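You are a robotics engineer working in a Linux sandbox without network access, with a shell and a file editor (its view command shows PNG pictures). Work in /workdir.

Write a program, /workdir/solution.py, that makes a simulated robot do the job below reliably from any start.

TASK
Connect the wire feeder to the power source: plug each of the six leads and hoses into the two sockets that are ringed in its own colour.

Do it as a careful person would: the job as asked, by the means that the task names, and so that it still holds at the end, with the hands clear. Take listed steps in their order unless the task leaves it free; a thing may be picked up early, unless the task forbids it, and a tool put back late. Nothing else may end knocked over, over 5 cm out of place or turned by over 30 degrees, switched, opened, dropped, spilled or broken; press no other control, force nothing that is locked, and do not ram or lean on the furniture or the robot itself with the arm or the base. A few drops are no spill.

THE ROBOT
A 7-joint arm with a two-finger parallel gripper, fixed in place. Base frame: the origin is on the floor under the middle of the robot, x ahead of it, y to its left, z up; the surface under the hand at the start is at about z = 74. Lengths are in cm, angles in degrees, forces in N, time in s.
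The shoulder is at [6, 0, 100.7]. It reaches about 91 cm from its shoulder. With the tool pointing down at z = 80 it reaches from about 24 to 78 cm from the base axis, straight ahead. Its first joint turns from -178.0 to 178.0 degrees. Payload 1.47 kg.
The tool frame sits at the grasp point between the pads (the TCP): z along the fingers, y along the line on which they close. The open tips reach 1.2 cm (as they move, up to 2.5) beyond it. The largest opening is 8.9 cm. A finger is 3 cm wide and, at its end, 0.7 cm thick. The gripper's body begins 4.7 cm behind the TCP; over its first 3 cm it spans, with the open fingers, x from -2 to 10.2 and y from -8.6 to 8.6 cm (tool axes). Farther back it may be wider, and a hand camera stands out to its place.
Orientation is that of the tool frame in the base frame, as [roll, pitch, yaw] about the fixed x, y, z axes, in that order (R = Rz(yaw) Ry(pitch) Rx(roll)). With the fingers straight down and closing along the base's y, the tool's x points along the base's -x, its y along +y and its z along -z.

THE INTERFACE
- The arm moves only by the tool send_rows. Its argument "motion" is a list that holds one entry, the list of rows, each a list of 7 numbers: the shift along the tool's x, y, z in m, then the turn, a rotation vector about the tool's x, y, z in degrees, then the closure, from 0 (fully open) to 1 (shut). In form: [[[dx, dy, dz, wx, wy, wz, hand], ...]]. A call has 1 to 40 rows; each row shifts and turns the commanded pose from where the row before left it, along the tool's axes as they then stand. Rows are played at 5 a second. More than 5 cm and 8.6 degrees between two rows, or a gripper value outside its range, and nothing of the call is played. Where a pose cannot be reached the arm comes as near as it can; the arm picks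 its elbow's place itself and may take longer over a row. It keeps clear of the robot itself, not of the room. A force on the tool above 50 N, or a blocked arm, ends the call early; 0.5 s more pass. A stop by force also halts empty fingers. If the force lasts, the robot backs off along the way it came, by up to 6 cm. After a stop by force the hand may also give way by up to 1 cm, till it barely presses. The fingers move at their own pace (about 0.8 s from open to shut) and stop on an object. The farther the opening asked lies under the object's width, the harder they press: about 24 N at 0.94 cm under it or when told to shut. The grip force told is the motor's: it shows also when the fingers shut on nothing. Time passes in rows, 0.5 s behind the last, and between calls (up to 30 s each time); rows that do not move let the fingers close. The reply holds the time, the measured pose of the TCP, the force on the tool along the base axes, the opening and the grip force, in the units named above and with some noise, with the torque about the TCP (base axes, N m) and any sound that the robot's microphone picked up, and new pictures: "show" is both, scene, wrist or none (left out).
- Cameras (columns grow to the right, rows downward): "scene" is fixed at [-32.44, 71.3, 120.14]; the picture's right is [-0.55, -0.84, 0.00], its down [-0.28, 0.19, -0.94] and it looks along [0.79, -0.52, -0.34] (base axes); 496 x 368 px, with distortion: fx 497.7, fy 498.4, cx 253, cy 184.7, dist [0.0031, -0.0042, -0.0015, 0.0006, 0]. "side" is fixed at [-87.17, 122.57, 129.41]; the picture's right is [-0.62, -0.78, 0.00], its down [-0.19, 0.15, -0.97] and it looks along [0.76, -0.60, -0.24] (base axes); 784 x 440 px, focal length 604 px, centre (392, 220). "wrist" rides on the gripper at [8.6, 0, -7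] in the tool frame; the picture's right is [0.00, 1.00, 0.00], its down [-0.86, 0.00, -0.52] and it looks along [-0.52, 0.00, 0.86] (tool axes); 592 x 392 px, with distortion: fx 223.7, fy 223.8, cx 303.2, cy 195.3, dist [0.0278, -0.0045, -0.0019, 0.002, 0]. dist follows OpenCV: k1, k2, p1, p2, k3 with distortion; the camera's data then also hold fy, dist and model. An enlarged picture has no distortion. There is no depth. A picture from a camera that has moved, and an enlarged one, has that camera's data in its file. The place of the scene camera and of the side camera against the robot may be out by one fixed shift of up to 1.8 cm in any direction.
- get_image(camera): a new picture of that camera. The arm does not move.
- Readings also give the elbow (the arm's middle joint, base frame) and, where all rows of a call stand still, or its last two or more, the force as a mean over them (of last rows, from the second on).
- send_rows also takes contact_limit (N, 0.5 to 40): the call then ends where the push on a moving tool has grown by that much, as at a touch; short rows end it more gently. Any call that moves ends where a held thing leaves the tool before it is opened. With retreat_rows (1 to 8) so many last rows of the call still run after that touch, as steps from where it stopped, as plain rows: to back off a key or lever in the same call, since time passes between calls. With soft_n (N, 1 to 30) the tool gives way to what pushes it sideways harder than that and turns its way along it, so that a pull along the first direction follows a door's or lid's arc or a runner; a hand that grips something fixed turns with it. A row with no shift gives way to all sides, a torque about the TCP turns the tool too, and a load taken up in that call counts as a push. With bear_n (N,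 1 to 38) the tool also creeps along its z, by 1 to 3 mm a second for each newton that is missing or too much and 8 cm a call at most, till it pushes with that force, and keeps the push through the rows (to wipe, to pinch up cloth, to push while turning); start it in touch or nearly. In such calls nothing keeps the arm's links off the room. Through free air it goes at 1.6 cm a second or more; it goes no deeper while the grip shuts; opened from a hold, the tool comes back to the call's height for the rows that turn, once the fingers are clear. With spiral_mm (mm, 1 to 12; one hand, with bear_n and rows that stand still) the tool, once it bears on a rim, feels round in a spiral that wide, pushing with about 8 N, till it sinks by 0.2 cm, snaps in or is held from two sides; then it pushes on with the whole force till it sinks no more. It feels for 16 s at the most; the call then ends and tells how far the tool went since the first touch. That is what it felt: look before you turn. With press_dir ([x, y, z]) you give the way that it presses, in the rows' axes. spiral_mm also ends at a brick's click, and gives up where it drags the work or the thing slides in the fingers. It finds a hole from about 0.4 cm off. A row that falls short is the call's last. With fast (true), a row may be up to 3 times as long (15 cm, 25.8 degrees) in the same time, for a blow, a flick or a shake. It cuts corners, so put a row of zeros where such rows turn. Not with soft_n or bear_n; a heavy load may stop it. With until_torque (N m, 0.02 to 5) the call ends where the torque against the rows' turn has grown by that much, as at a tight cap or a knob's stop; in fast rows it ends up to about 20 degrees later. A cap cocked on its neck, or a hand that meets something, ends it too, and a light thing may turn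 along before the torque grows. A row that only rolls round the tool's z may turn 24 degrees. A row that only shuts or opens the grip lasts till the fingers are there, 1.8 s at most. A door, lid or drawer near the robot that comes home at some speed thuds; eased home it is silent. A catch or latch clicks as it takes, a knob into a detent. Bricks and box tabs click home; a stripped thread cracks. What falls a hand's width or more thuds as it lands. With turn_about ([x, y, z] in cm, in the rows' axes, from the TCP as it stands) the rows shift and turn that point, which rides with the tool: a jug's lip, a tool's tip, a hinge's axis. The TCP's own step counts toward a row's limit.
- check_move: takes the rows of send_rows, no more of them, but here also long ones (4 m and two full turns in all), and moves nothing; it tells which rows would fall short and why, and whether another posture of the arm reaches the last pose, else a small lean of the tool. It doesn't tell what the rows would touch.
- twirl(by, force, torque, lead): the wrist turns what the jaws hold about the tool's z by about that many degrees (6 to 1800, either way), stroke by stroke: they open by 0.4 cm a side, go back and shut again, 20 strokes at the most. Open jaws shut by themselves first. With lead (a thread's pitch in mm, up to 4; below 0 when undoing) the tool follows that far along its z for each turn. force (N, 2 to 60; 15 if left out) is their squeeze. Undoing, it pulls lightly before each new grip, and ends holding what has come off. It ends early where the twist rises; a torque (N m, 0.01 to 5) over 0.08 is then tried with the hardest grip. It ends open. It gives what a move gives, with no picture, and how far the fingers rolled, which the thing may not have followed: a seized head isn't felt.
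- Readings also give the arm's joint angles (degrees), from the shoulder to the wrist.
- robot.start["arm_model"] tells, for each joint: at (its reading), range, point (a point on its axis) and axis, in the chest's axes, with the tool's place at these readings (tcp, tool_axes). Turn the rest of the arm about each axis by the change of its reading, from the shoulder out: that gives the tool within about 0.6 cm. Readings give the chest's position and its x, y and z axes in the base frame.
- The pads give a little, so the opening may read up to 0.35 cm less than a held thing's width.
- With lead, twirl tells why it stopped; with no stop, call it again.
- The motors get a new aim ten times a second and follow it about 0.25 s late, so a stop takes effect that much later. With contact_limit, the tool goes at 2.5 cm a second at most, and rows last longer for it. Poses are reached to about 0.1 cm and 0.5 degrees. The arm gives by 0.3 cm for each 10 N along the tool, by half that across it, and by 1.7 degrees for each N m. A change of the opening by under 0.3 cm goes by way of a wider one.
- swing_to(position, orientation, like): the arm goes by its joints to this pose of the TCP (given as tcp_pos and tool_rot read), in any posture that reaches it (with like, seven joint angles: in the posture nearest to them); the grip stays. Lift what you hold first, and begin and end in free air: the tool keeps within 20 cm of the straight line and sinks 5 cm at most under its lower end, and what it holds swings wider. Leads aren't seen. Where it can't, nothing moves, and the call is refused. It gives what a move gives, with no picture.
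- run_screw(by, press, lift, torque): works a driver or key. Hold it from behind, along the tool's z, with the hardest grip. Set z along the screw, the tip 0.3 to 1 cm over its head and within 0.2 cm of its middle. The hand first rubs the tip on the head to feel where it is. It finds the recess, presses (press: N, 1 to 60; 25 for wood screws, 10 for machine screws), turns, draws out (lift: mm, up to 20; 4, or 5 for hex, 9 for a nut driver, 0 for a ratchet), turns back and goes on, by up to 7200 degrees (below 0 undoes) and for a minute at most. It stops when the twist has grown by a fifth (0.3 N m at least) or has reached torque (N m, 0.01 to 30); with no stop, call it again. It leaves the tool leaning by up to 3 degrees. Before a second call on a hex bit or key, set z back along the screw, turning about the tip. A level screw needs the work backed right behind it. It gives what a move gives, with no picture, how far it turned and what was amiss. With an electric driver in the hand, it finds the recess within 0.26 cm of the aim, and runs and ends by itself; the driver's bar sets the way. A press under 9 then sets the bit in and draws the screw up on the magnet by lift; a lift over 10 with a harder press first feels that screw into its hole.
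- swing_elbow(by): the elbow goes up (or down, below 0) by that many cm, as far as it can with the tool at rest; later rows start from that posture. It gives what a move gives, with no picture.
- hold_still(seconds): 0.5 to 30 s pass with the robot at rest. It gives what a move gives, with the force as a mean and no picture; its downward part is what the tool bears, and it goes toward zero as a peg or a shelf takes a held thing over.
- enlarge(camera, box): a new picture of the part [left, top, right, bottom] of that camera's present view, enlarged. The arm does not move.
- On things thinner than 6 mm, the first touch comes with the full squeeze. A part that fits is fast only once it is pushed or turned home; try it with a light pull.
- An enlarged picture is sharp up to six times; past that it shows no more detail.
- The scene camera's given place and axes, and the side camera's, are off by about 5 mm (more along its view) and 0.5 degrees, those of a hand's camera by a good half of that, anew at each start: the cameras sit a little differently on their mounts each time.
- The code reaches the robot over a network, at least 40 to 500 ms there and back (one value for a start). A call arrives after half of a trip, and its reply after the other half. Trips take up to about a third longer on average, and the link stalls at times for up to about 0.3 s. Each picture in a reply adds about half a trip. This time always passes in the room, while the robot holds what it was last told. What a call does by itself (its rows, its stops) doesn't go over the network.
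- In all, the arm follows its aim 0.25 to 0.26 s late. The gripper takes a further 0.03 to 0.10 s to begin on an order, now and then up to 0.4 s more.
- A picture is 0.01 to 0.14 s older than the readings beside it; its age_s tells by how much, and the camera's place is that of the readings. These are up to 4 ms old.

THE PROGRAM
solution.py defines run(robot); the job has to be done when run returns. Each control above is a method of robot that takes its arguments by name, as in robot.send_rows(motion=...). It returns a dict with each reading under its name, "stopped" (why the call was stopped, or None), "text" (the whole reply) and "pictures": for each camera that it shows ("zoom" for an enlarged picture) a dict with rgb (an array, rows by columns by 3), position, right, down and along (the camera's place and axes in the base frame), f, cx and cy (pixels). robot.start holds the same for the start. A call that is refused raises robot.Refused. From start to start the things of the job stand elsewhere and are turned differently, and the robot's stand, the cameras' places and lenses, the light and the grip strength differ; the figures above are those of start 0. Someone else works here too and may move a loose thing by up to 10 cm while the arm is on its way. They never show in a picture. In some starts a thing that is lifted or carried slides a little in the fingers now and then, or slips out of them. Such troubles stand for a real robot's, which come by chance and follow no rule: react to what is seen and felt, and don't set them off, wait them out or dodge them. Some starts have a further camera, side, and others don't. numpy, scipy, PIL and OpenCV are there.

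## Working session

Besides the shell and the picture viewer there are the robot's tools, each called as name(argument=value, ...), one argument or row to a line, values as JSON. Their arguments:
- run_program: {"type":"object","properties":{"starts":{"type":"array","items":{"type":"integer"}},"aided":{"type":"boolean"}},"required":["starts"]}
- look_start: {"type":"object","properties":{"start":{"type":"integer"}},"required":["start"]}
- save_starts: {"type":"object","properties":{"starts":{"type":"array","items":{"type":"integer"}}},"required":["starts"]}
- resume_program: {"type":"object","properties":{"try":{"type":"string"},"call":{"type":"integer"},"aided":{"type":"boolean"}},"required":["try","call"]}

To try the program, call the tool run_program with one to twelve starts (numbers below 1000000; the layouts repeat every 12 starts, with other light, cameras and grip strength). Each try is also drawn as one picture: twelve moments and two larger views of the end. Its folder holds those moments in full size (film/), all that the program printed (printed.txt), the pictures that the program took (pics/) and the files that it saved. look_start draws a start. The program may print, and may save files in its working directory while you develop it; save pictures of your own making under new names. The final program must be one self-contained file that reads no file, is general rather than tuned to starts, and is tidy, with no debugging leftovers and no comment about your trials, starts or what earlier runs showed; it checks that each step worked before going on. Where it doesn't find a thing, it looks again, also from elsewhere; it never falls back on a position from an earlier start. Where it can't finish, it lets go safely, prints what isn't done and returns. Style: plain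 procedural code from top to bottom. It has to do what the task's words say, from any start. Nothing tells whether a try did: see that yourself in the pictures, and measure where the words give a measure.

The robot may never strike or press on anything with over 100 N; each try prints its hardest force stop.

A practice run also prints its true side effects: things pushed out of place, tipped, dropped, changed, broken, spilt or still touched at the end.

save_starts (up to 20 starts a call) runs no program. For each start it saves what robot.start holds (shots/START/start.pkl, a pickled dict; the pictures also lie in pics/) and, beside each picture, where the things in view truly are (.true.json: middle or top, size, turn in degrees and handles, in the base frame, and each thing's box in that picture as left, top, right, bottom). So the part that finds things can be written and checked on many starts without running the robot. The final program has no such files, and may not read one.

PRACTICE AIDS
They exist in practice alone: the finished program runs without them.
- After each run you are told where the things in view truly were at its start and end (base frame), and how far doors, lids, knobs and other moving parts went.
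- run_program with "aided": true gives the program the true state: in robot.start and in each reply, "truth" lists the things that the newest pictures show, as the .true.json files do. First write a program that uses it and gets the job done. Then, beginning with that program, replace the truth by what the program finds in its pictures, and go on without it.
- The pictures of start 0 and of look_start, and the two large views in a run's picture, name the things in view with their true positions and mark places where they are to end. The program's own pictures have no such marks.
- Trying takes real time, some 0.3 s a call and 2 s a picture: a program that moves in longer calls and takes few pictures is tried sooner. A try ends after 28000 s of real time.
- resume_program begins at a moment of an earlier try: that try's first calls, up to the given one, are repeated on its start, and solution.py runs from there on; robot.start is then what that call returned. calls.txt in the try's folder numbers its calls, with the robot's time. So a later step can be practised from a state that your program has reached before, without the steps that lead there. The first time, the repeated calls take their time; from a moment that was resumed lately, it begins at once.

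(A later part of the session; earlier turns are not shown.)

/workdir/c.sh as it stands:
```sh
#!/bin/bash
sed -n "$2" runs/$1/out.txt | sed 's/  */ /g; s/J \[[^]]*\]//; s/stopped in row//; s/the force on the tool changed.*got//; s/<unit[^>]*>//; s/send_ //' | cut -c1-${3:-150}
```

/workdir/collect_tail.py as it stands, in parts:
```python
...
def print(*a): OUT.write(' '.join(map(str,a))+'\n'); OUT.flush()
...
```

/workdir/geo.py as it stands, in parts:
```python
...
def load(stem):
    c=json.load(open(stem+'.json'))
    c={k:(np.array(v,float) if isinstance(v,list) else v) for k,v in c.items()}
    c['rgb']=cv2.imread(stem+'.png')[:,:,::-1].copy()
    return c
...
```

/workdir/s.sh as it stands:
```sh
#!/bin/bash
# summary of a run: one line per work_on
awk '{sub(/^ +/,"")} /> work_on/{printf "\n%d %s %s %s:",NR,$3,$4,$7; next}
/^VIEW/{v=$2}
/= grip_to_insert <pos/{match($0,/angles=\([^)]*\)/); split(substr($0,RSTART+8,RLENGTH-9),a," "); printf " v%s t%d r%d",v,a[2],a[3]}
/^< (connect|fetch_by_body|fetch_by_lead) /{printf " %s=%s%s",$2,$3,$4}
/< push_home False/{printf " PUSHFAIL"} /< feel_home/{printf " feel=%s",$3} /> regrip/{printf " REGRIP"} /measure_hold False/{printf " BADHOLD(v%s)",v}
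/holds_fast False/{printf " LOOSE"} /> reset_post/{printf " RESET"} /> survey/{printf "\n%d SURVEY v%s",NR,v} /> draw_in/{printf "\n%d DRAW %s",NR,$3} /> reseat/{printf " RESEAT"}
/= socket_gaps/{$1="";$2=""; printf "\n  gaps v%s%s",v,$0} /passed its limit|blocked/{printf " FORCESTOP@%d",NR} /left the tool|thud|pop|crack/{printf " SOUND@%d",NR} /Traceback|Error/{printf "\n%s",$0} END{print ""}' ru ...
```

```bash
cd /workdir; for s in 8 9 10 11 12 13; do echo "== $s"; ./s.sh 017_start$s; done
```

```text
== 8
34 purple [68.36,-28.36,74.91] s0.76: connect=noroom fetch_by_body=moved yel pur red blu blu gre yel pur red gre bla bla 
  gaps v47  blu:0.10 gre:0.15 bla:0.05 pur:0.15 yel:0.10 red:0.10 
  gaps v49  red:0.10 bla:0.05 gre:0.05 yel:0.15 blu:0.15 pur:0.15 
== 9
34 blue [60.6,-28.67,74.9] s0.86: v9 t20 r0 PUSHFAIL feel=True OK red pur 
159 purple [56.97,26.71,74.9] s0.76: connect=noroom fetch_by_body=missed 
183 purple [57.0,24.34,74.9] s0.93: connect=noroom fetch_by_lead=moved pur red yel yel gre gre blu bla 
512 black [39.29,-51.4,74.9] s1.00: 
518 SURVEY v47 bla 
  gaps v56  blu:0.05 gre:0.10 bla:0.05 pur:0.05 yel:0.10 red:0.10 
  gaps v58  red:0.15 bla:0.10 gre:0.15 yel:0.20 blu:0.15 pur:0.15 
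== 10
61 yellow [69.22,18.67,74.88] s0.74: connect=noroom fetch_by_body=missed pur 
122 yellow [69.17,18.89,74.88] s0.86: connect=noroom fetch_by_lead=moved yel 
192 yellow [65.92,-47.05,74.88] s0.93: RESET connect=noroom fetch_by_body=moved yel red 
301 purple [59.24,-49.91,74.88] s0.99: v36 t20 r0 PUSHFAIL feel=True OK gre 
385 blue [51.56,16.39,74.88] s0.71: v43 t20 r0 PUSHFAIL REGRIP OK red blu bla bla gre 
  gaps v61  blu:0.10 gre:0.05 bla:-0.00 pur:0.05 yel:0.05 red:0.05 
  gaps v63  red:0.10 bla:0.05 gre:0.10 yel:0.10 blu:0.05 pur:0.10 
== 11
 yel pur 
108 purple [14.34,75.16,74.9] s0.84: connect=noroom fetch_by_body=missed yel red red 
243 purple [19.12,70.11,74.9] s0.93: connect=noroom fetch_by_lead=moved pur gre 
350 blue [13.48,42.26,74.9] s0.73: v35 t20 r0 PUSHFAIL feel=True OK gre bla blu bla 
  gaps v51  blu:0.05 gre:0.05 bla:-0.05 pur:0.10 yel:0.10 red:0.10 
  gaps v53  red:0.10 bla:0.05 gre:0.10 yel:0.10 blu:0.10 pur:0.10 
== 12
 red 
72 purple [52.14,-13.19,74.89] s1.00: connect=noroom fetch_by_body=moved pur yel blu blu yel pur gre red bla 
436 black [30.52,39.53,74.89] s0.61: connect=noroom fetch_by_body=noroom fetch_by_lead=moved bla gre 
  gaps v50  blu:0.10 gre:0.10 bla:-0.00 pur:0.10 yel:0.10 red:0.10 
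  gaps v52  red:0.15 bla:0.10 gre:0.10 yel:0.10 blu:0.10 pur:0.10 
== 13
34 green [29.85,69.04,83.69] s0.92: RESET 
45 SURVEY v9 RESET yel 
105 green [29.65,69.29,83.69] s0.73: connect=noroom SOUND@127 fetch_by_body=moved red 
171 purple [63.36,21.25,74.89] s1.00: connect=noroom fetch_by_body=moved pur yel 
275 green [15.8,69.4,74.89] s0.95: RESET pur red blu 
397 blue [17.73,45.57,74.89] s0.78: connect=noroom fetch_by_body=noroom SOUND@427 fetch_by_lead=moved 
432 blue [24.47,47.5,74.89] s1.00: connect=noroom fetch_by_body=noroom fetch_by_lead=noroom 
454 blue [26.23,48.08,74.89] s1.00: connect=noroom fetch_by_body=noroom fetch_by_lead=noroom bla 
513 black [23.77,48.1,74.89] s0.94: connect=noroom fetch_by_body=noroom fetch_by_lead=noroom 
535 green [30.28,68.7,83.69] s0.72: connect=noroom fetch_by_body=moved gre 
603 black [24.17,47.94,74.89] s0.95: connect=noroom fetch_by_body=noroom fetch_by_lead=moved gre 
675 blue [26.24,47.25,74.89] s0.93: 
681 SURVEY v66 
699 black [21.17,48.38,74.89] s0.56: v72 t20 r0 connect=putback 
730 SURVEY v72 
748 blue [22.16,48.1,74.89] s0.64: v78 t20 r0 connect=putback 
779 black [18.88,48.96,74.89] s1.00: v80 t20 r0 connect=putback 
810 SURVEY v80 
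828 black [48.71,45.19,83.69] s0.47: 
834 SURVEY v85 
852 SURVEY v89 
870 SURVEY v93 
888 black [22.86,50.56,74.89] s0.82: v99 t20 r0 connect=putback 
919 blue [26.41,46.57,74.89] s0.49: 
925 SURVEY v100 
943 DRAW black RESET 
960 SURVEY v105 
978 DRAW black 
990 SURVEY v110 
1008 DRAW black 
1020 SURVEY v115 bla 
1075 SURVEY v122 
1093 blue [26.45,46.69,74.89] s0.43: 
1099 SURVEY v127 
1117 DRAW blue FORCESTOP@1128 
1135 SURVEY v132 
1153 blue [29.74,48.73,74.89] s0.85: v138 t20 r0 PUSHFAIL feel=True OK 
  gaps v142  blu:0.15 gre:0.40 bla:0.20 pur:-0.05 yel:0.05 red:0.15 RESEAT PUSHFAIL 
  gaps v144  blu:0.15 gre:0.20 bla:0.20 pur:-0.05 yel:0.05 red:0.15 
  gaps v146  red:0.10 bla:0.10 gre:0.10 yel:0.15 blu:0.10 pur:0.10 
```

View /workdir/runs/017_start13/film.png

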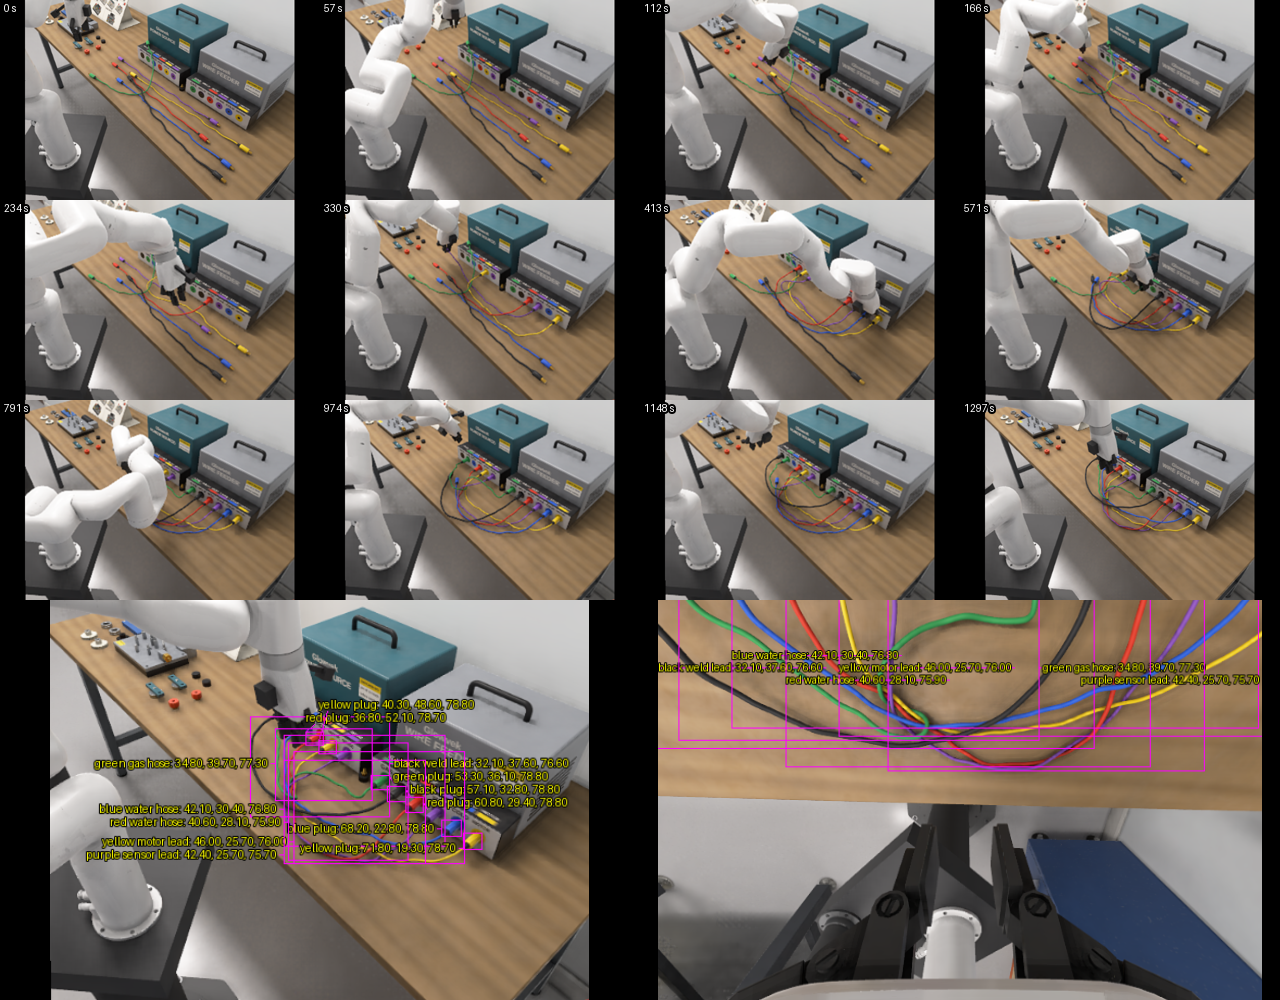

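```bash
cd /workdir && ./c.sh 017_start13 '34,45p;105,132p' 190; echo ....; ./c.sh 017_start13 '275,286p;397,432p' 190
```

```text
> work_on <green [29.85,69.04,83.69] h108 p0 s0.92>
 > inspect <green [29.85,69.04,83.69] h108 p0 s0.92>
 .c17 t56 30 [24.86,58.07,100.62] [108.0,25.0,0.0] F [-0.4,1.1,0.2] w 0.95  
 .c18 t58 1 show [24.88,58.07,100.66] [108.0,25.0,0.0] F [0.1,0.9,-0.8] w 0.95  
 VIEW 8 call 18
 plugs gre[3,48]0.96 gre[30,69]0.81 pur[14,65]0.81 blu[18,46]0.80 red[12,59]0.77 bla[63,-4]1.00 pur[63,21]0.96 red[59,12]0.95 yel[24,51]0.92 yel[74,8]0.90 blu[67,1]0.90 bla[22,48]0.79
 .c19 t61 4 [25.06,58.07,100.47] [108.0,25.0,-0.0] F [0.2,0.4,-0.2] w 0.95  out of reach, approached as far as the arm can: row 1 (row 1: the arm is stretched; short by 2.7 cm and 2.0 degree
 > reset_posture
 .c20 t64 7 [16.67,32.29,103.91] [108.0,25.0,-0.0] F [-0.4,-0.2,-1.5] w 0.95  
 < reset_posture False
 VIEW 9 call 21
> survey -20.00
> work_on <green [29.65,69.29,83.69] h108 p0 s0.73>
 > inspect <green [29.65,69.29,83.69] h108 p0 s0.73>
 .c50 t147 10 [24.7,58.46,100.74] [108.0,25.0,-0.0] F [0.4,-0.6,0.0] w 2.90  
 .c51 t148 1 show [24.69,58.45,100.74] [108.0,25.0,-0.0] F [0.1,0.6,-0.3] w 2.90  
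 VIEW 17 call 51
 plugs gre[3,48]0.91 pur[14,65]0.81 red[12,59]0.75 bla[63,-4]1.00 pur[63,21]0.99 bla[22,48]0.95 red[59,12]0.94 yel[74,8]0.93 blu[67,1]0.86 blu[17,46]0.85 gre[30,69]0.60
 .c52 t152 4 [30.16,60.97,94.19] [108.0,20.0,-0.0] F [-0.4,-0.6,-0.9] w 2.90  
 VIEW 18 call 53
 = refine_plug <green [30.3,68.4,83.69] h105 p0 s0.57>
 < inspect (<green [30.3,68.4,83.69] h105 p0 s0.95> view17)
 > connect <green [30.3,68.4,83.69] h105 p0 s0.95> view17
 = hemmed_in False
 = grip_to_insert None
 < connect no room
 > fetch_by_body <green [30.3,68.4,83.69] h105 p0 s0.95> view17
 = hemmed_in False
 = free_spot [15.8,69.4,74.0]
 > take_hold <position=[29.32,66.59,86.25] angles=(104.93 30.00 -29.00) opening=2.25 depth=-0.05> (1.40 2.90)
 .c54 t156 7 [27.87,66.2,88.83] [105.0,30.0,-29.0] F [0.3,-0.4,0.4] w 2.22  
 .c55 t158 8 contact [29.29,66.52,86.26] [105.0,30.0,-29.0] F [-1.1,0.5,0.2] w 2.22  
 .c56 t160 1 [29.23,66.59,86.37] [105.0,30.0,-29.0] F [-1.0,-1.2,1.3] w 1.65  
 < take_hold True
 .c57 t161 4 [28.47,66.39,87.78] [105.0,30.0,-29.0] F [-1.2,0.1,-0.2] w 0.00  STOP  3: the held thing left the tool; the commanded pose is now the measured one
 > put_down [15.8,69.4,74.0] 104.93 30.00
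 .c58 t163 7 [15.96,69.28,87.64] [105.0,30.0,-0.0] F [0.2,-0.3,-0.4] w 0.00  
 .c59 t166 6 [15.15,68.55,79.32] [105.0,30.0,-0.0] F [0.3,0.2,-1.1] w 0.00  
 .c60 t167 1 [15.2,68.55,79.32] [105.0,30.0,-0.0] F [0.2,-0.3,-0.8] w 2.89  
 .c61 t169 5 [15.18,68.6,85.89] [105.0,30.0,-0.0] F [0.5,-0.5,0.8] w 2.89  
....
> work_on <green [15.8,69.4,74.89] h105 p0 s0.95>
 > inspect <green [15.8,69.4,74.89] h105 p0 s0.95>
 .c126 t304 20 [18.8,53.2,90.88] [97.0,24.0,-0.0] F [0.1,0.4,-0.2] w 2.94  out of reach, approached as far as the arm can: row 17 (row 17: joint 1 at its end (1 is at the shoulder); short by
 > reset_posture
 .c127 t307 7 [14.03,32.98,103.93] [97.0,25.0,-0.0] F [0.3,-0.2,0.2] w 2.94  
 .c128 t309 swing positio,orienta,like [13.94,33.1,103.96] [76.0,-0.0,-0.0] F [-0.1,-0.5,0.8] w 2.94  
 < reset_posture True
 .c129 t312 9 [10.41,58.76,91.97] [105.0,25.0,-0.0] F [0.1,0.9,-0.5] w 2.94  
 .c130 t313 1 show [10.41,58.74,92.0] [105.0,25.0,-0.0] F [0.2,0.1,-0.6] w 2.94  
 VIEW 30 call 130
 plugs pur[19,61]0.92 gre[30,69]0.72 bla[63,-4]1.00 blu[67,1]0.96 bla[22,48]0.95 gre[3,48]0.91 blu[17,46]0.85 red[12,59]0.75
> work_on <purple [19.28,60.7,74.89] h132 p0 s0.92>
> work_on <blue [17.73,45.57,74.89] h132 p0 s0.78>
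 > inspect <blue [17.73,45.57,74.89] h132 p0 s0.78>
 .c182 t422 13 [29.52,44.57,91.74] [132.0,25.0,0.0] F [0.0,-0.3,0.4] w 2.91  
 .c183 t423 1 show [29.56,44.52,91.74] [132.0,25.0,0.0] F [0.6,0.0,0.2] w 2.91  
 VIEW 40 call 183
 plugs blu[19,45]0.97 bla[21,46]0.94 gre[3,48]0.75 bla[62,-5]1.00 gre[30,69]0.72
 .c184 t426 4 [22.7,40.46,85.46] [132.0,20.0,-0.0] F [0.8,0.1,-0.2] w 2.91  
 VIEW 41 call 185
 = refine_plug <blue [18.97,44.5,74.89] h128 p0 s0.78>
 < inspect (<blue [18.97,44.5,74.89] h128 p0 s1.00> view40)
 > connect <blue [18.97,44.5,74.89] h128 p0 s1.00> view40
 = hemmed_in True
 < connect no room
 > fetch_by_body <blue [18.97,44.5,74.89] h128 p0 s1.00> view40
 = hemmed_in True
 < fetch_by_body no room
 > fetch_by_lead <blue [18.97,44.5,74.89] h128 p0 s1.00> view40
 .c186 t429 3 [27.24,34.12,86.31] [128.0,20.0,-0.0] F [-0.8,0.7,-0.1] w 2.91  
 .c187 t430 1 show [27.22,34.16,86.31] [128.0,20.0,-0.0] F [0.0,-0.1,0.4] w 2.91  
 VIEW 42 call 187
 = grip_on_lead <position=[21.8,40.66,76.54] angles=(130.00 0.00 0.00) opening=1.70 depth=0.80>
 = free_spot [24.47,47.5,74.0]
 > take_hold <position=[21.8,40.66,76.54] angles=(130.00 0.00 0.00) opening=1.70 depth=0.80> (0.15 1.30)
 .c188 t432 4 [21.85,40.71,79.59] [130.0,-0.0,0.0] F [-0.7,0.5,0.7] w 1.72  
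 .c189 t435 8 contact [21.87,40.67,77.12] [130.0,-0.0,0.0] F [-0.2,-0.2,1.6] w 1.67  STOP  8: 
 .c190 t436 1 [21.87,40.65,77.13] [130.0,-0.0,0.0] F [0.3,0.5,0.2] w 0.53  
 < take_hold True
 .c191 t438 4 [21.8,40.59,81.11] [130.0,-0.0,0.0] F [0.3,-0.6,-1.1] w 0.53  
 > put_down [27.3,43.66,74.0] 130.00 0.00
 .c192 t440 4 [27.38,43.53,81.04] [130.0,0.0,0.0] F [-0.6,0.5,-0.7] w 0.53  
 .c193 t441 3 [27.27,43.57,79.02] [130.0,0.0,0.0] F [-0.6,-0.8,0.6] w 0.53  heard: thud
 .c194 t443 7 contact [27.3,43.76,78.24] [130.0,-0.0,0.0] F [0.0,-0.9,2.8] w 0.53  STOP  5: 
 .c195 t445 1 [27.28,43.62,78.08] [130.0,-0.0,0.0] F [-0.2,-0.3,-0.1] w 2.89  
 .c196 t447 5 [27.19,43.64,85.86] [130.0,-0.0,0.0] F [0.4,-0.5,-0.3] w 2.89  
 < fetch_by_lead moved
> work_on <blue [24.47,47.5,74.89] h128 p0 s1.00>
```

```bash
cd /workdir && sed -n '36,42p' runs/017_start13/out.txt | cut -c1-420; ./c.sh 017_start13 '699,730p;748,810p' 170
```

```text
  .c17 t56 send_ 30  [24.86,58.07,100.62] [108.0,25.0,0.0] F [-0.4,1.1,0.2] w 0.95 J [-106,-60,126,26,-114,-88,127] 
  .c18 t58 send_ 1 show [24.88,58.07,100.66] [108.0,25.0,0.0] F [0.1,0.9,-0.8] w 0.95 J [-106,-60,126,27,-114,-88,127] 
  VIEW 8 call 18
  plugs gre[3,48]0.96 gre[30,69]0.81 pur[14,65]0.81 blu[18,46]0.80 red[12,59]0.77 bla[63,-4]1.00 pur[63,21]0.96 red[59,12]0.95 yel[24,51]0.92 yel[74,8]0.90 blu[67,1]0.90 bla[22,48]0.79
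  .c19 t61 send_ 4  [25.06,58.07,100.47] [108.0,25.0,-0.0] F [0.2,0.4,-0.2] w 0.95 J [-105,-60,125,28,-113,-87,126]  out of reach, approached as far as the arm can: row 1 (row 1: the arm is stretched; short by 2.7 cm and 2.0 degrees)
  > reset_posture
   .c20 t64 send_ 7  [16.67,32.29,103.91] [108.0,25.0,-0.0] F [-0.4,-0.2,-1.5] w 0.95 J [-71,18,139,119,-175,-56,137] 
> work_on <black [21.17,48.38,74.89] h96 p0 s0.56>
 > inspect <black [21.17,48.38,74.89] h96 p0 s0.56>
 .c305 t688 20 [13.98,38.74,91.99] [96.0,25.0,-0.0] F [-1.0,0.0,0.6] w 2.91  
 .c306 t689 1 show [14.0,38.72,91.99] [96.0,25.0,-0.0] F [-0.9,-0.1,-0.1] w 2.91  
 VIEW 71 call 306
 plugs bla[22,48]1.00
 .c307 t692 5 [23.69,42.85,85.33] [108.0,20.0,0.0] F [-0.2,-0.3,0.0] w 2.91  
 VIEW 72 call 308
 = refine_plug <black [21.91,48.1,74.89] h112 p0 s0.57>
 < inspect (<black [21.91,48.1,74.89] h112 p0 s0.97> view71)
 > connect <black [21.91,48.1,74.89] h112 p0 s0.97> view71
 = hemmed_in False
 = grip_to_insert <position=[22.28,47.17,76.9] angles=(111.77 20.00 0.00) opening=2.25 depth=0.80>
 > take_hold <position=[22.28,47.17,76.9] angles=(111.77 20.00 0.00) opening=2.25 depth=0.80> (1.60 2.05)
 .c309 t695 3 [22.36,47.2,79.91] [112.0,20.0,-0.0] F [-0.4,-0.5,0.4] w 2.20  
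 .c310 t698 8 contact [22.29,47.38,77.41] [112.0,20.0,-1.0] F [0.9,2.0,3.6] w 2.25  STOP  8: 
 .c311 t699 1 [22.29,47.35,77.43] [112.0,20.0,-0.0] F [1.1,2.9,0.9] w 1.85  
 < take_hold True
 .c312 t701 6 [22.34,47.23,85.91] [112.0,20.0,0.0] F [0.0,-0.5,-1.4] w 1.79  
 > insert  <colour=black middle=[-0.1,-0.0,2.67] lean=20.30>
 .c313 t703 10 [22.19,51.57,86.11] [87.0,20.0,0.0] F [-0.2,-1.8,-0.2] w 1.84  out of reach, approached as far as the arm can: row 4 (row 4: joint 1 at its end (1 is at th
 < insert False
 .c314 t705 3 [22.3,51.56,88.5] [88.0,20.0,0.0] F [0.8,-1.1,-2.1] w 1.84  
 = free_spot [18.91,47.6,74.0]
 > put_down [18.91,47.6,74.0] 111.77 20.30
 .c315 t707 5 [18.85,47.67,88.57] [112.0,20.0,0.0] F [1.1,1.2,-1.8] w 1.79  
 .c316 t709 6 [18.95,47.45,79.28] [112.0,20.0,-0.0] F [0.7,0.4,0.4] w 1.79  
 .c317 t711 6 contact [18.91,47.57,77.45] [112.0,20.0,-0.0] F [0.5,0.5,0.7] w 1.79  STOP  6: 
 .c318 t712 1 [18.9,47.57,77.44] [112.0,20.0,-0.0] F [0.0,-0.3,0.0] w 2.87  
 .c319 t714 6 [19.01,47.53,86.06] [112.0,20.0,-0.0] F [0.4,0.0,-1.1] w 2.92  
 < connect put back
> survey -16.00
> work_on <blue [22.16,48.1,74.89] h84 p0 s0.64>
 > inspect <blue [22.16,48.1,74.89] h84 p0 s0.64>
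 .c328 t742 18 [13.21,40.18,92.07] [84.0,25.0,0.0] F [-0.6,-0.9,-0.5] w 2.92  
 .c329 t744 1 show [13.2,40.18,92.08] [84.0,25.0,0.0] F [0.2,-0.8,-0.6] w 2.92  
 VIEW 77 call 329
 plugs bla[19,49]1.00 blu[22,48]0.48
 .c330 t746 4 [21.1,42.58,85.42] [84.0,20.0,-0.0] F [-0.1,-0.4,0.8] w 2.92  
 VIEW 78 call 331
 = refine_plug <blue [22.11,47.91,74.89] h93 p0 s0.57>
 < inspect (<blue [22.11,47.91,74.89] h93 p0 s0.50> view77)
 > connect <blue [22.11,47.91,74.89] h93 p0 s0.50> view77
 = hemmed_in False
 = grip_to_insert <position=[22.18,46.91,76.9] angles=(93.46 20.00 0.00) opening=2.25 depth=0.80>
 > take_hold <position=[22.18,46.91,76.9] angles=(93.46 20.00 0.00) opening=2.25 depth=0.80> (1.60 2.05)
 .c332 t749 3 [22.07,46.93,80.07] [94.0,20.0,0.0] F [-0.3,0.1,0.0] w 2.19  
 .c333 t752 8 contact [22.3,47.04,77.25] [94.0,20.0,-0.0] F [0.3,0.2,0.3] w 2.19  STOP  8: 
 .c334 t753 1 [22.28,46.98,77.29] [94.0,20.0,-0.0] F [-0.7,-0.3,-0.9] w 1.82  
 < take_hold True
 .c335 t755 6 [22.35,47.04,85.92] [93.0,20.0,-0.0] F [1.5,2.4,-2.7] w 1.82  
 > insert  <colour=blue middle=[0.06,-0.0,2.58] lean=20.10>
 .c336 t757 8 [27.57,50.92,86.21] [57.0,20.0,0.0] F [-1.5,-1.7,-1.4] w 1.87  out of reach, approached as far as the arm can: row 6 (row 6: joint 1 at its end (1 is at the
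 < insert False
 .c337 t759 3 [27.54,50.89,88.45] [58.0,20.0,0.0] F [-2.9,0.8,-6.2] w 1.81  
 = free_spot [26.61,45.41,74.0]
 > put_down [26.61,45.41,74.0] 93.46 20.10
 .c338 t761 6 [26.67,45.67,88.27] [94.0,20.0,0.0] F [-1.4,11.8,-11.1] w 1.81  
 .c339 t763 6 [26.63,45.34,79.31] [93.0,20.0,0.0] F [0.4,-1.2,-0.7] w 1.81  
 .c340 t765 6 contact [26.68,45.38,77.27] [94.0,20.0,0.0] F [-0.5,-0.6,0.4] w 1.81  STOP  6: 
 .c341 t767 1 [26.67,45.37,77.27] [94.0,20.0,0.0] F [-0.6,0.3,1.1] w 2.94  
 .c342 t769 6 [26.69,45.28,86.01] [94.0,20.0,0.0] F [0.2,-0.9,0.0] w 2.94  
 < connect put back
> work_on <black [18.88,48.96,74.89] h120 p0 s1.00>
 > inspect <black [18.88,48.96,74.89] h120 p0 s1.00>
 .c343 t771 5 [16.31,37.31,91.94] [120.0,25.0,0.0] F [0.5,0.6,0.3] w 2.94  
 .c344 t772 1 show [16.33,37.33,91.93] [120.0,25.0,0.0] F [0.2,-0.1,0.5] w 2.94  
 VIEW 79 call 344
 plugs bla[30,51]0.85
 .c345 t775 6 [30.99,45.46,85.4] [96.0,20.0,-0.0] F [-0.4,0.9,-0.1] w 2.94  
 VIEW 80 call 346
 = refine_plug <black [29.93,50.77,74.89] h88 p0 s0.47>
 < inspect (<black [29.93,50.77,74.89] h88 p0 s0.99> view79)
 > connect <black [29.93,50.77,74.89] h88 p0 s0.99> view79
 = hemmed_in False
 = grip_to_insert <position=[29.89,49.78,76.9] angles=(88.05 20.00 0.00) opening=2.90 depth=0.80>
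 > take_hold <position=[29.89,49.78,76.9] angles=(88.05 20.00 0.00) opening=2.90 depth=0.80> (1.60 2.05)
 .c347 t778 3 [29.89,49.87,79.98] [88.0,20.0,0.0] F [0.5,0.0,0.2] w 2.94  
 .c348 t780 8 contact [29.87,49.74,76.88] [88.0,20.0,0.0] F [0.2,0.1,0.8] w 2.94  
 .c349 t782 1 [29.88,49.71,76.9] [88.0,20.0,0.0] F [-1.3,-0.3,0.4] w 1.79  
 < take_hold True
 .c350 t784 6 [29.88,49.71,85.97] [88.0,20.0,0.0] F [0.0,-0.1,-0.3] w 1.79  
 > insert  <colour=black middle=[0.3,0.0,2.26] lean=20.40>
 .c351 t785 7 [27.77,52.46,85.97] [76.0,20.0,0.0] F [0.0,-0.3,-0.9] w 1.79  out of reach, approached as far as the arm can: row 2 (row 2: joint 1 at its end (1 is at the 
 < insert False
 .c352 t787 3 [27.67,52.43,88.49] [76.0,20.0,0.0] F [-0.2,-0.3,-0.8] w 1.79  
 = free_spot [22.93,49.27,74.0]
 > put_down [22.93,49.27,74.0] 88.05 20.40
 .c353 t788 4 [22.81,49.31,88.48] [88.0,20.0,-0.0] F [0.2,-0.2,-1.0] w 1.79  
 .c354 t790 6 [22.94,49.24,79.28] [88.0,20.0,-0.0] F [-1.1,0.2,-0.3] w 1.79  
 .c355 t793 6 contact [22.91,49.26,76.94] [88.0,20.0,-0.0] F [-0.8,-0.2,-1.0] w 1.79  
 .c356 t794 1 [22.91,49.25,76.97] [88.0,20.0,-0.0] F [-0.5,-0.3,-0.6] w 2.91  
 .c357 t796 6 [22.95,49.18,86.07] [88.0,20.0,-0.0] F [0.1,0.4,0.8] w 2.91  
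 < connect put back
> survey -20.00
```

```bash
cd /workdir && cat vv.py; python3 vv.py 017_start13 40 42 43 44 45 71
```

```text
from dev import *
L=load_run(sys.argv[1]); ims=[bgr(entry(L,int(i))) for i in sys.argv[2:]]
mont(ims,min(3,len(ims)) if len(ims)!=4 else 2,'v/m.png')
```

```bash
cd /workdir; python3 -c "
import pickle
s=pickle.load(open('shots/1/start.pkl','rb')); 
import json; print(s['arm_model'])"; grep -o 'c[0-9]* t[0-9]* .*J \[[^]]*\]' runs/017_start13/out.txt | sed 's/F \[[^]]*\] w [0-9.]*//; s/send_ [0-9]* [a-z,_]*//' | awk 'NR<20 || (NR>270 && NR<290)'
```

```text
{'at': [82.36, -46.42, -56.76, 125.96, -37.47, 85.2, -140.42], 'range': [[-175.0, 175.0], [-116.0, 118.0], [-175.0, 175.0], [-3.0, 181.0], [-175.0, 175.0], [-95.0, 178.0], [-175.0, 175.0]], 'point': [[6.0, 0.0, 0.0], [6.0, 0.0, 0.0], [3.18, -21.04, 20.2], [7.79, -19.65, 22.28], [37.5, -1.22, 25.56], [37.5, -1.22, 25.56], [43.36, 3.62, 15.86]], 'axis': [[0.0, 0.0, 1.0], [-0.9911, 0.1329, 0.0], [-0.0963, -0.718, 0.6894], [-0.4666, 0.6443, 0.6059], [0.7682, 0.6348, -0.0835], [-0.6371, 0.7708, -0.0004], [0.0004, -0.0002, -1.0]], 'slides': [False, False, False, False, False, False, False], 'tcp': [43.37, 3.62, 0.88], 'tool_axes': [[-1.0, 0.0001, -0.0004], [0.0001, 1.0, -0.0002], [0.0004, -0.0002, -1.0]]}
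c1 t3  [26.38,38.38,100.37] [135.0,31.0,0.0]  J [72,-11,-23,126,29,64,-99]
c2 t4  [26.34,38.38,100.39] [135.0,31.0,0.0]  J [72,-11,-23,126,29,64,-99]
c3 t8  [53.05,11.6,100.15] [138.0,31.0,0.0]  J [39,26,-48,86,36,104,-148]
c4 t9  [53.04,11.61,100.14] [138.0,31.0,0.0]  J [39,26,-48,86,36,104,-148]
c5 t14  [29.44,44.41,85.88] [136.0,25.0,-40.0]  J [-13,26,68,152,-5,-22,-95]
c6 t15  [29.49,44.39,85.87] [136.0,25.0,-40.0]  J [-12,26,68,152,-5,-22,-95]
c7 t18  [21.74,46.44,97.38] [136.0,31.0,-0.0]  J [-31,24,98,125,7,48,-76]
c8 t19  [21.73,46.44,97.38] [136.0,31.0,-0.0]  J [-31,24,98,125,7,48,-76]
c9 t22  [39.96,29.2,97.45] [137.0,31.0,0.0]  J [-53,36,93,116,-5,69,-93]
c10 t23  [39.94,29.22,97.46] [137.0,31.0,0.0]  J [-53,36,93,116,-5,69,-93]
c11 t30  [37.23,31.63,97.38] [-43.0,31.0,0.0]  J [-94,1,154,120,-32,72,117]
c12 t31  [37.24,31.61,97.36] [-43.0,31.0,0.0]  J [-94,1,154,120,-32,72,117]
c13 t34  [55.52,14.31,97.34] [-44.0,31.0,0.0]  J [-104,-2,130,120,-35,52,90]
c14 t35  [55.49,14.35,97.34] [-44.0,31.0,0.0]  J [-104,-2,130,120,-35,52,90]
c15 t38  [53.21,21.83,85.88] [-42.0,25.0,40.0]  J [-91,-25,115,149,-15,-26,103]
c16 t40  [53.22,21.83,85.89] [-42.0,25.0,40.0]  J [-91,-25,115,149,-15,-26,103]
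c17 t56  [24.86,58.07,100.62] [108.0,25.0,0.0]  J [-106,-60,126,26,-114,-88,127]
c18 t58  [24.88,58.07,100.66] [108.0,25.0,0.0]  J [-106,-60,126,27,-114,-88,127]
c19 t61  [25.06,58.07,100.47] [108.0,25.0,-0.0]  J [-105,-60,125,28,-113,-87,126]
c300 t667  [42.78,32.19,97.46] [137.0,31.0,0.0]  J [68,13,-44,105,38,81,-124]
c301 t674  [40.39,34.7,97.46] [-44.0,31.0,-0.0]  J [75,8,-17,110,-30,72,113]
c302 t675  [40.38,34.68,97.44] [-43.0,31.0,-0.0]  J [74,8,-17,110,-30,72,113]
c303 t678  [58.48,17.41,97.34] [-44.0,31.0,0.0]  J [55,10,-28,111,-31,53,88]
c304 t679  [58.44,17.46,97.33] [-44.0,31.0,0.0]  J [55,10,-28,111,-31,53,88]
c305 t688  [13.98,38.74,91.99] [96.0,25.0,-0.0]  J [115,-32,-44,157,-27,26,-2]
c306 t689  [14.0,38.72,91.99] [96.0,25.0,-0.0]  J [115,-32,-44,157,-27,25,-2]
c307 t692  [23.69,42.85,85.33] [108.0,20.0,0.0]  J [158,-21,-96,141,-13,24,-38]
c309 t695  [22.36,47.2,79.91] [112.0,20.0,-0.0]  J [175,-46,-111,130,-58,30,-8]
c310 t698  [22.29,47.38,77.41] [112.0,20.0,-1.0]  J [175,-55,-111,129,-71,34,-1]
c311 t699  [22.29,47.35,77.43] [112.0,20.0,-0.0]  J [175,-55,-111,129,-71,34,-1]
c312 t701  [22.34,47.23,85.91] [112.0,20.0,0.0]  J [166,-52,-95,129,-58,43,-7]
c313 t703  [22.19,51.57,86.11] [87.0,20.0,0.0]  J [175,-68,-90,122,-82,61,32]
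c314 t705  [22.3,51.56,88.5] [88.0,20.0,0.0]  J [174,-67,-88,122,-79,62,30]
c315 t707  [18.85,47.67,88.57] [112.0,20.0,0.0]  J [168,-72,-83,128,-74,64,6]
c316 t709  [18.95,47.45,79.28] [112.0,20.0,-0.0]  J [170,-77,-96,130,-87,57,8]
c317 t711  [18.91,47.57,77.45] [112.0,20.0,-0.0]  J [171,-78,-99,130,-89,55,9]
c318 t712  [18.9,47.57,77.44] [112.0,20.0,-0.0]  J [171,-78,-99,130,-89,55,9]
c319 t714  [19.01,47.53,86.06] [112.0,20.0,-0.0]  J [168,-73,-87,130,-77,62,6]
```

View /workdir/v/m.png

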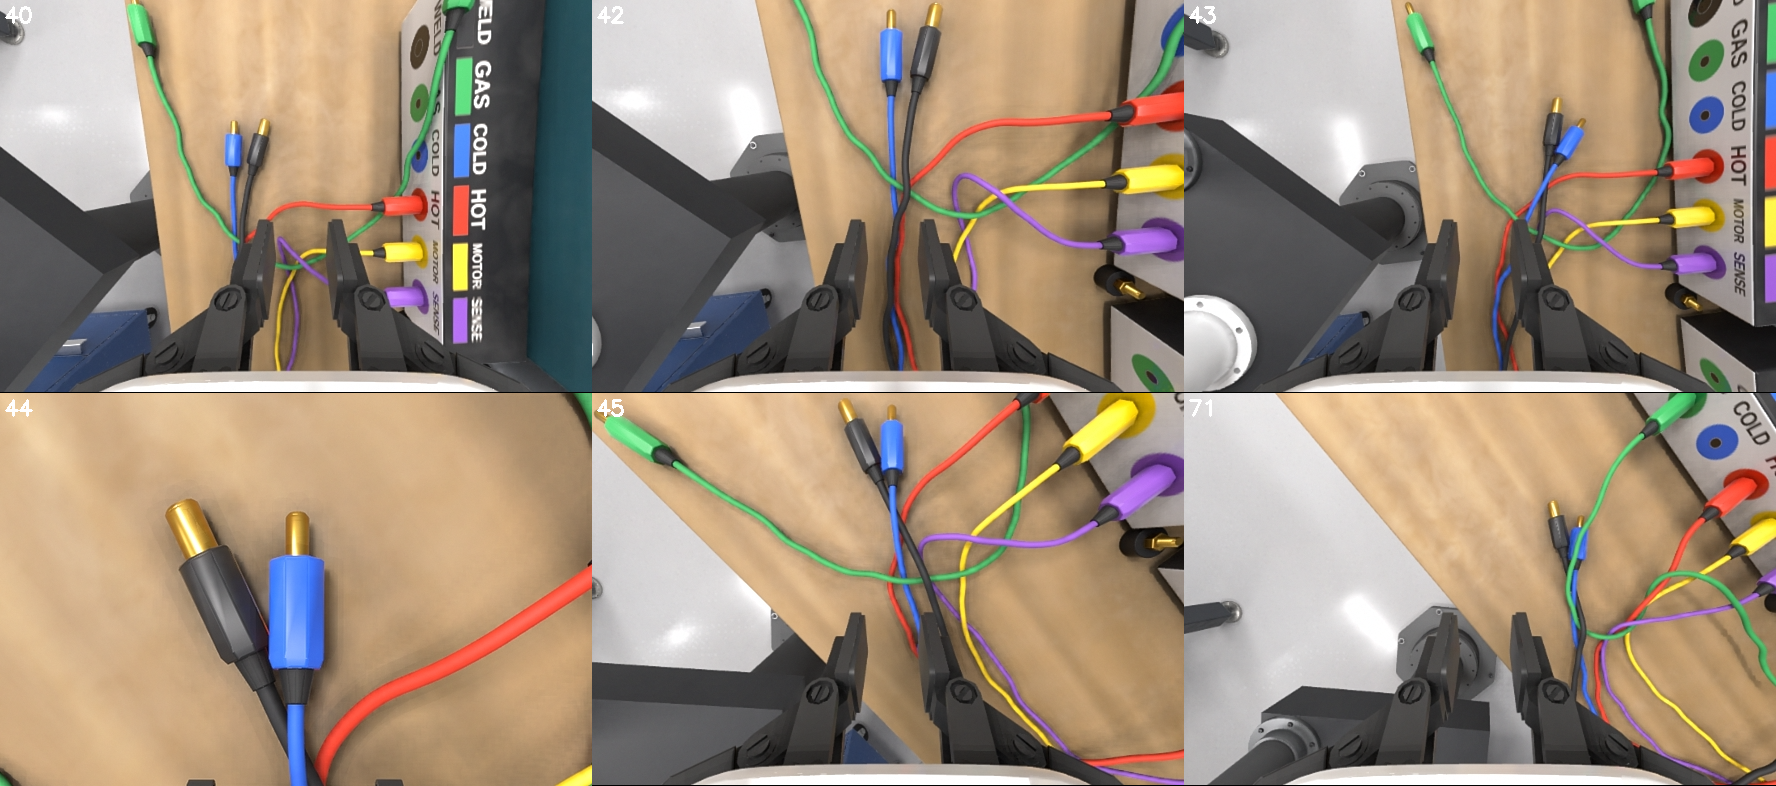

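```bash
cd /workdir && cat > t16.py <<'EOF'
import re,sys,numpy as np
for run in sys.argv[1:]:
    out=[];last=None;L=open(f'runs/{run}/out.txt').read().split('\n')
    for i,l in enumerate(L):
        m=re.search(r'\.c(\d+) .*?\[([-\d.,]+)\] \[([-\d.,]+)\] F .* J \[([-\d,]+)\]',l)
        if m: last=[np.array(eval(m.group(k)+',')) for k in (2,3,4)]
        if '> take_hold' in l or '> push_home' in l:
            p,a,j=last; az=np.degrees(np.arctan2(p[1],p[0]-6))
            out.append(('\n  T' if 'take' in l else ' P')+'(az%4.0f h%4.0f)'%(az,a[0])+' '.join('%4d'%x for x in j))
    print(run,''.join(out))
EOF
python3 t16.py 017_start8 017_start11; grep -c 'out of reach' runs/01[4-7]*/out.txt
```

```text
017_start8 
  T(az -21 h -72) 117  -55 -112   92  -75   72   94
  T(az  16 h  84) 124  -73  -93  108  -62   66  -36 P(az   6 h   4) 129  -57 -111  108  -79   49   49
  T(az  21 h  84) 134  -71  -95  102  -62   64  -33 P(az   2 h   4) 124  -58 -111  108  -77   48   42
  T(az -27 h -96) 106  -38 -117  109  -61   65  113 P(az -18 h  -9) 106  -61 -111  102  -75   48   32
  T(az -35 h -84) 118  -60 -124   69  -69   70   82 P(az -27 h  -8) 100  -65 -111   95  -72   50   17
  T(az  15 h  84) 107  -70  -89  128  -62   62  -34 P(az  16 h   4) 142  -55 -114  106  -78   49   59
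  T(az -32 h -84)  87  -24 -111  127  -58   48   99 P(az  -9 h  -8) 116  -56 -114  104  -74   46   42
  T(az -37 h -96) 109  -48 -125   89  -64   67   98 P(az -31 h  -8) 101  -66 -113   88  -67   51   10
  T(az -39 h -72)  86  -37 -115  115  -66   50   80 P(az -23 h  -8) 104  -62 -114   98  -72   46   24
  T(az  32 h  84) 141  -64  -98  110  -60   56  -21 P(az  11 h   4) 138  -51 -118  108  -73   44   53
  T(az  36 h  84) 142  -62  -98  115  -62   52  -14 P(az  20 h   4) 152  -52 -120  102  -73   48   61
  T(az -48 h -84)  92  -38 -128  105  -59   48   78 P(az -14 h  -9) 113  -53 -119  105  -70   41   36
  T(az  34 h  48) 103  -38  -78  152  -64   32   28 P(az  24 h   4) 164  -48 -130   99  -66   44   62
017_start11 
  T(az  73 h 132)  16   49   63  102  -34   46  -44 P(az  61 h  42)  36   30   26  114  -44   26   54
  T(az  32 h -48)  29   29   11   99  -32   56  105 P(az  30 h  45)  -1   42   34   99  -31   28    2
  T(az  75 h 132)  33   56   56   81  -34   53  -44
  T(az  19 h -60)  34   30  -10   98  -19   52   97 P(az  22 h  45)   0   45   25   90  -15   30  -18
  T(az  18 h -48)  31   12   -8  125  -28   40   93 P(az  34 h  45)  15   36   19  105  -15   22   -2
  T(az  80 h 120)  28   22   50  124   -5   27  -42 P(az  65 h  41)  61   29    5  111  -28   23   48
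  T(az  70 h 126)  30   38   43   98  -10   43  -55
  T(az  74 h 132)  51   29   21  103   12   41  -72 P(az  56 h  42)  70   25  -13  122   -1   15   18
  T(az  26 h -48)  81    5  -48  135  -25   41  100 P(az  43 h  45)  49   32   -6  108   11   20  -10
  T(az  71 h 156)  38    2   25  136   27   46 -113 P(az  69 h  41)  76   32   -5  106  -18   26   45
  T(az  89 h 132)  48   19   39  124    6   28  -53 P(az  73 h  42)  80   37   -5   98  -16   29   47
  T(az  75 h 132)  46   -1   24  142   33   34  -89 P(az  77 h  42)  82   42   -3   89  -18   34   52
  T(az  17 h -48)  53   22  -33  115  -11   39   79 P(az  26 h  45)  18   38    7   97    6   26  -27
  T(az  29 h -48) -35  -28   75  149   11   38   78 P(az  39 h  45)-119  -35  157  107   36   24  -32
runs/014_start3/out.txt:0
runs/015_start13/out.txt:0
runs/015_start4/out.txt:0
runs/016_start5/out.txt:0
runs/016_start6/out.txt:0
runs/016_start7/out.txt:0
runs/017_start10/out.txt:1
runs/017_start11/out.txt:0
runs/017_start12/out.txt:0
runs/017_start13/out.txt:8
runs/017_start8/out.txt:0
runs/017_start9/out.txt:0
```

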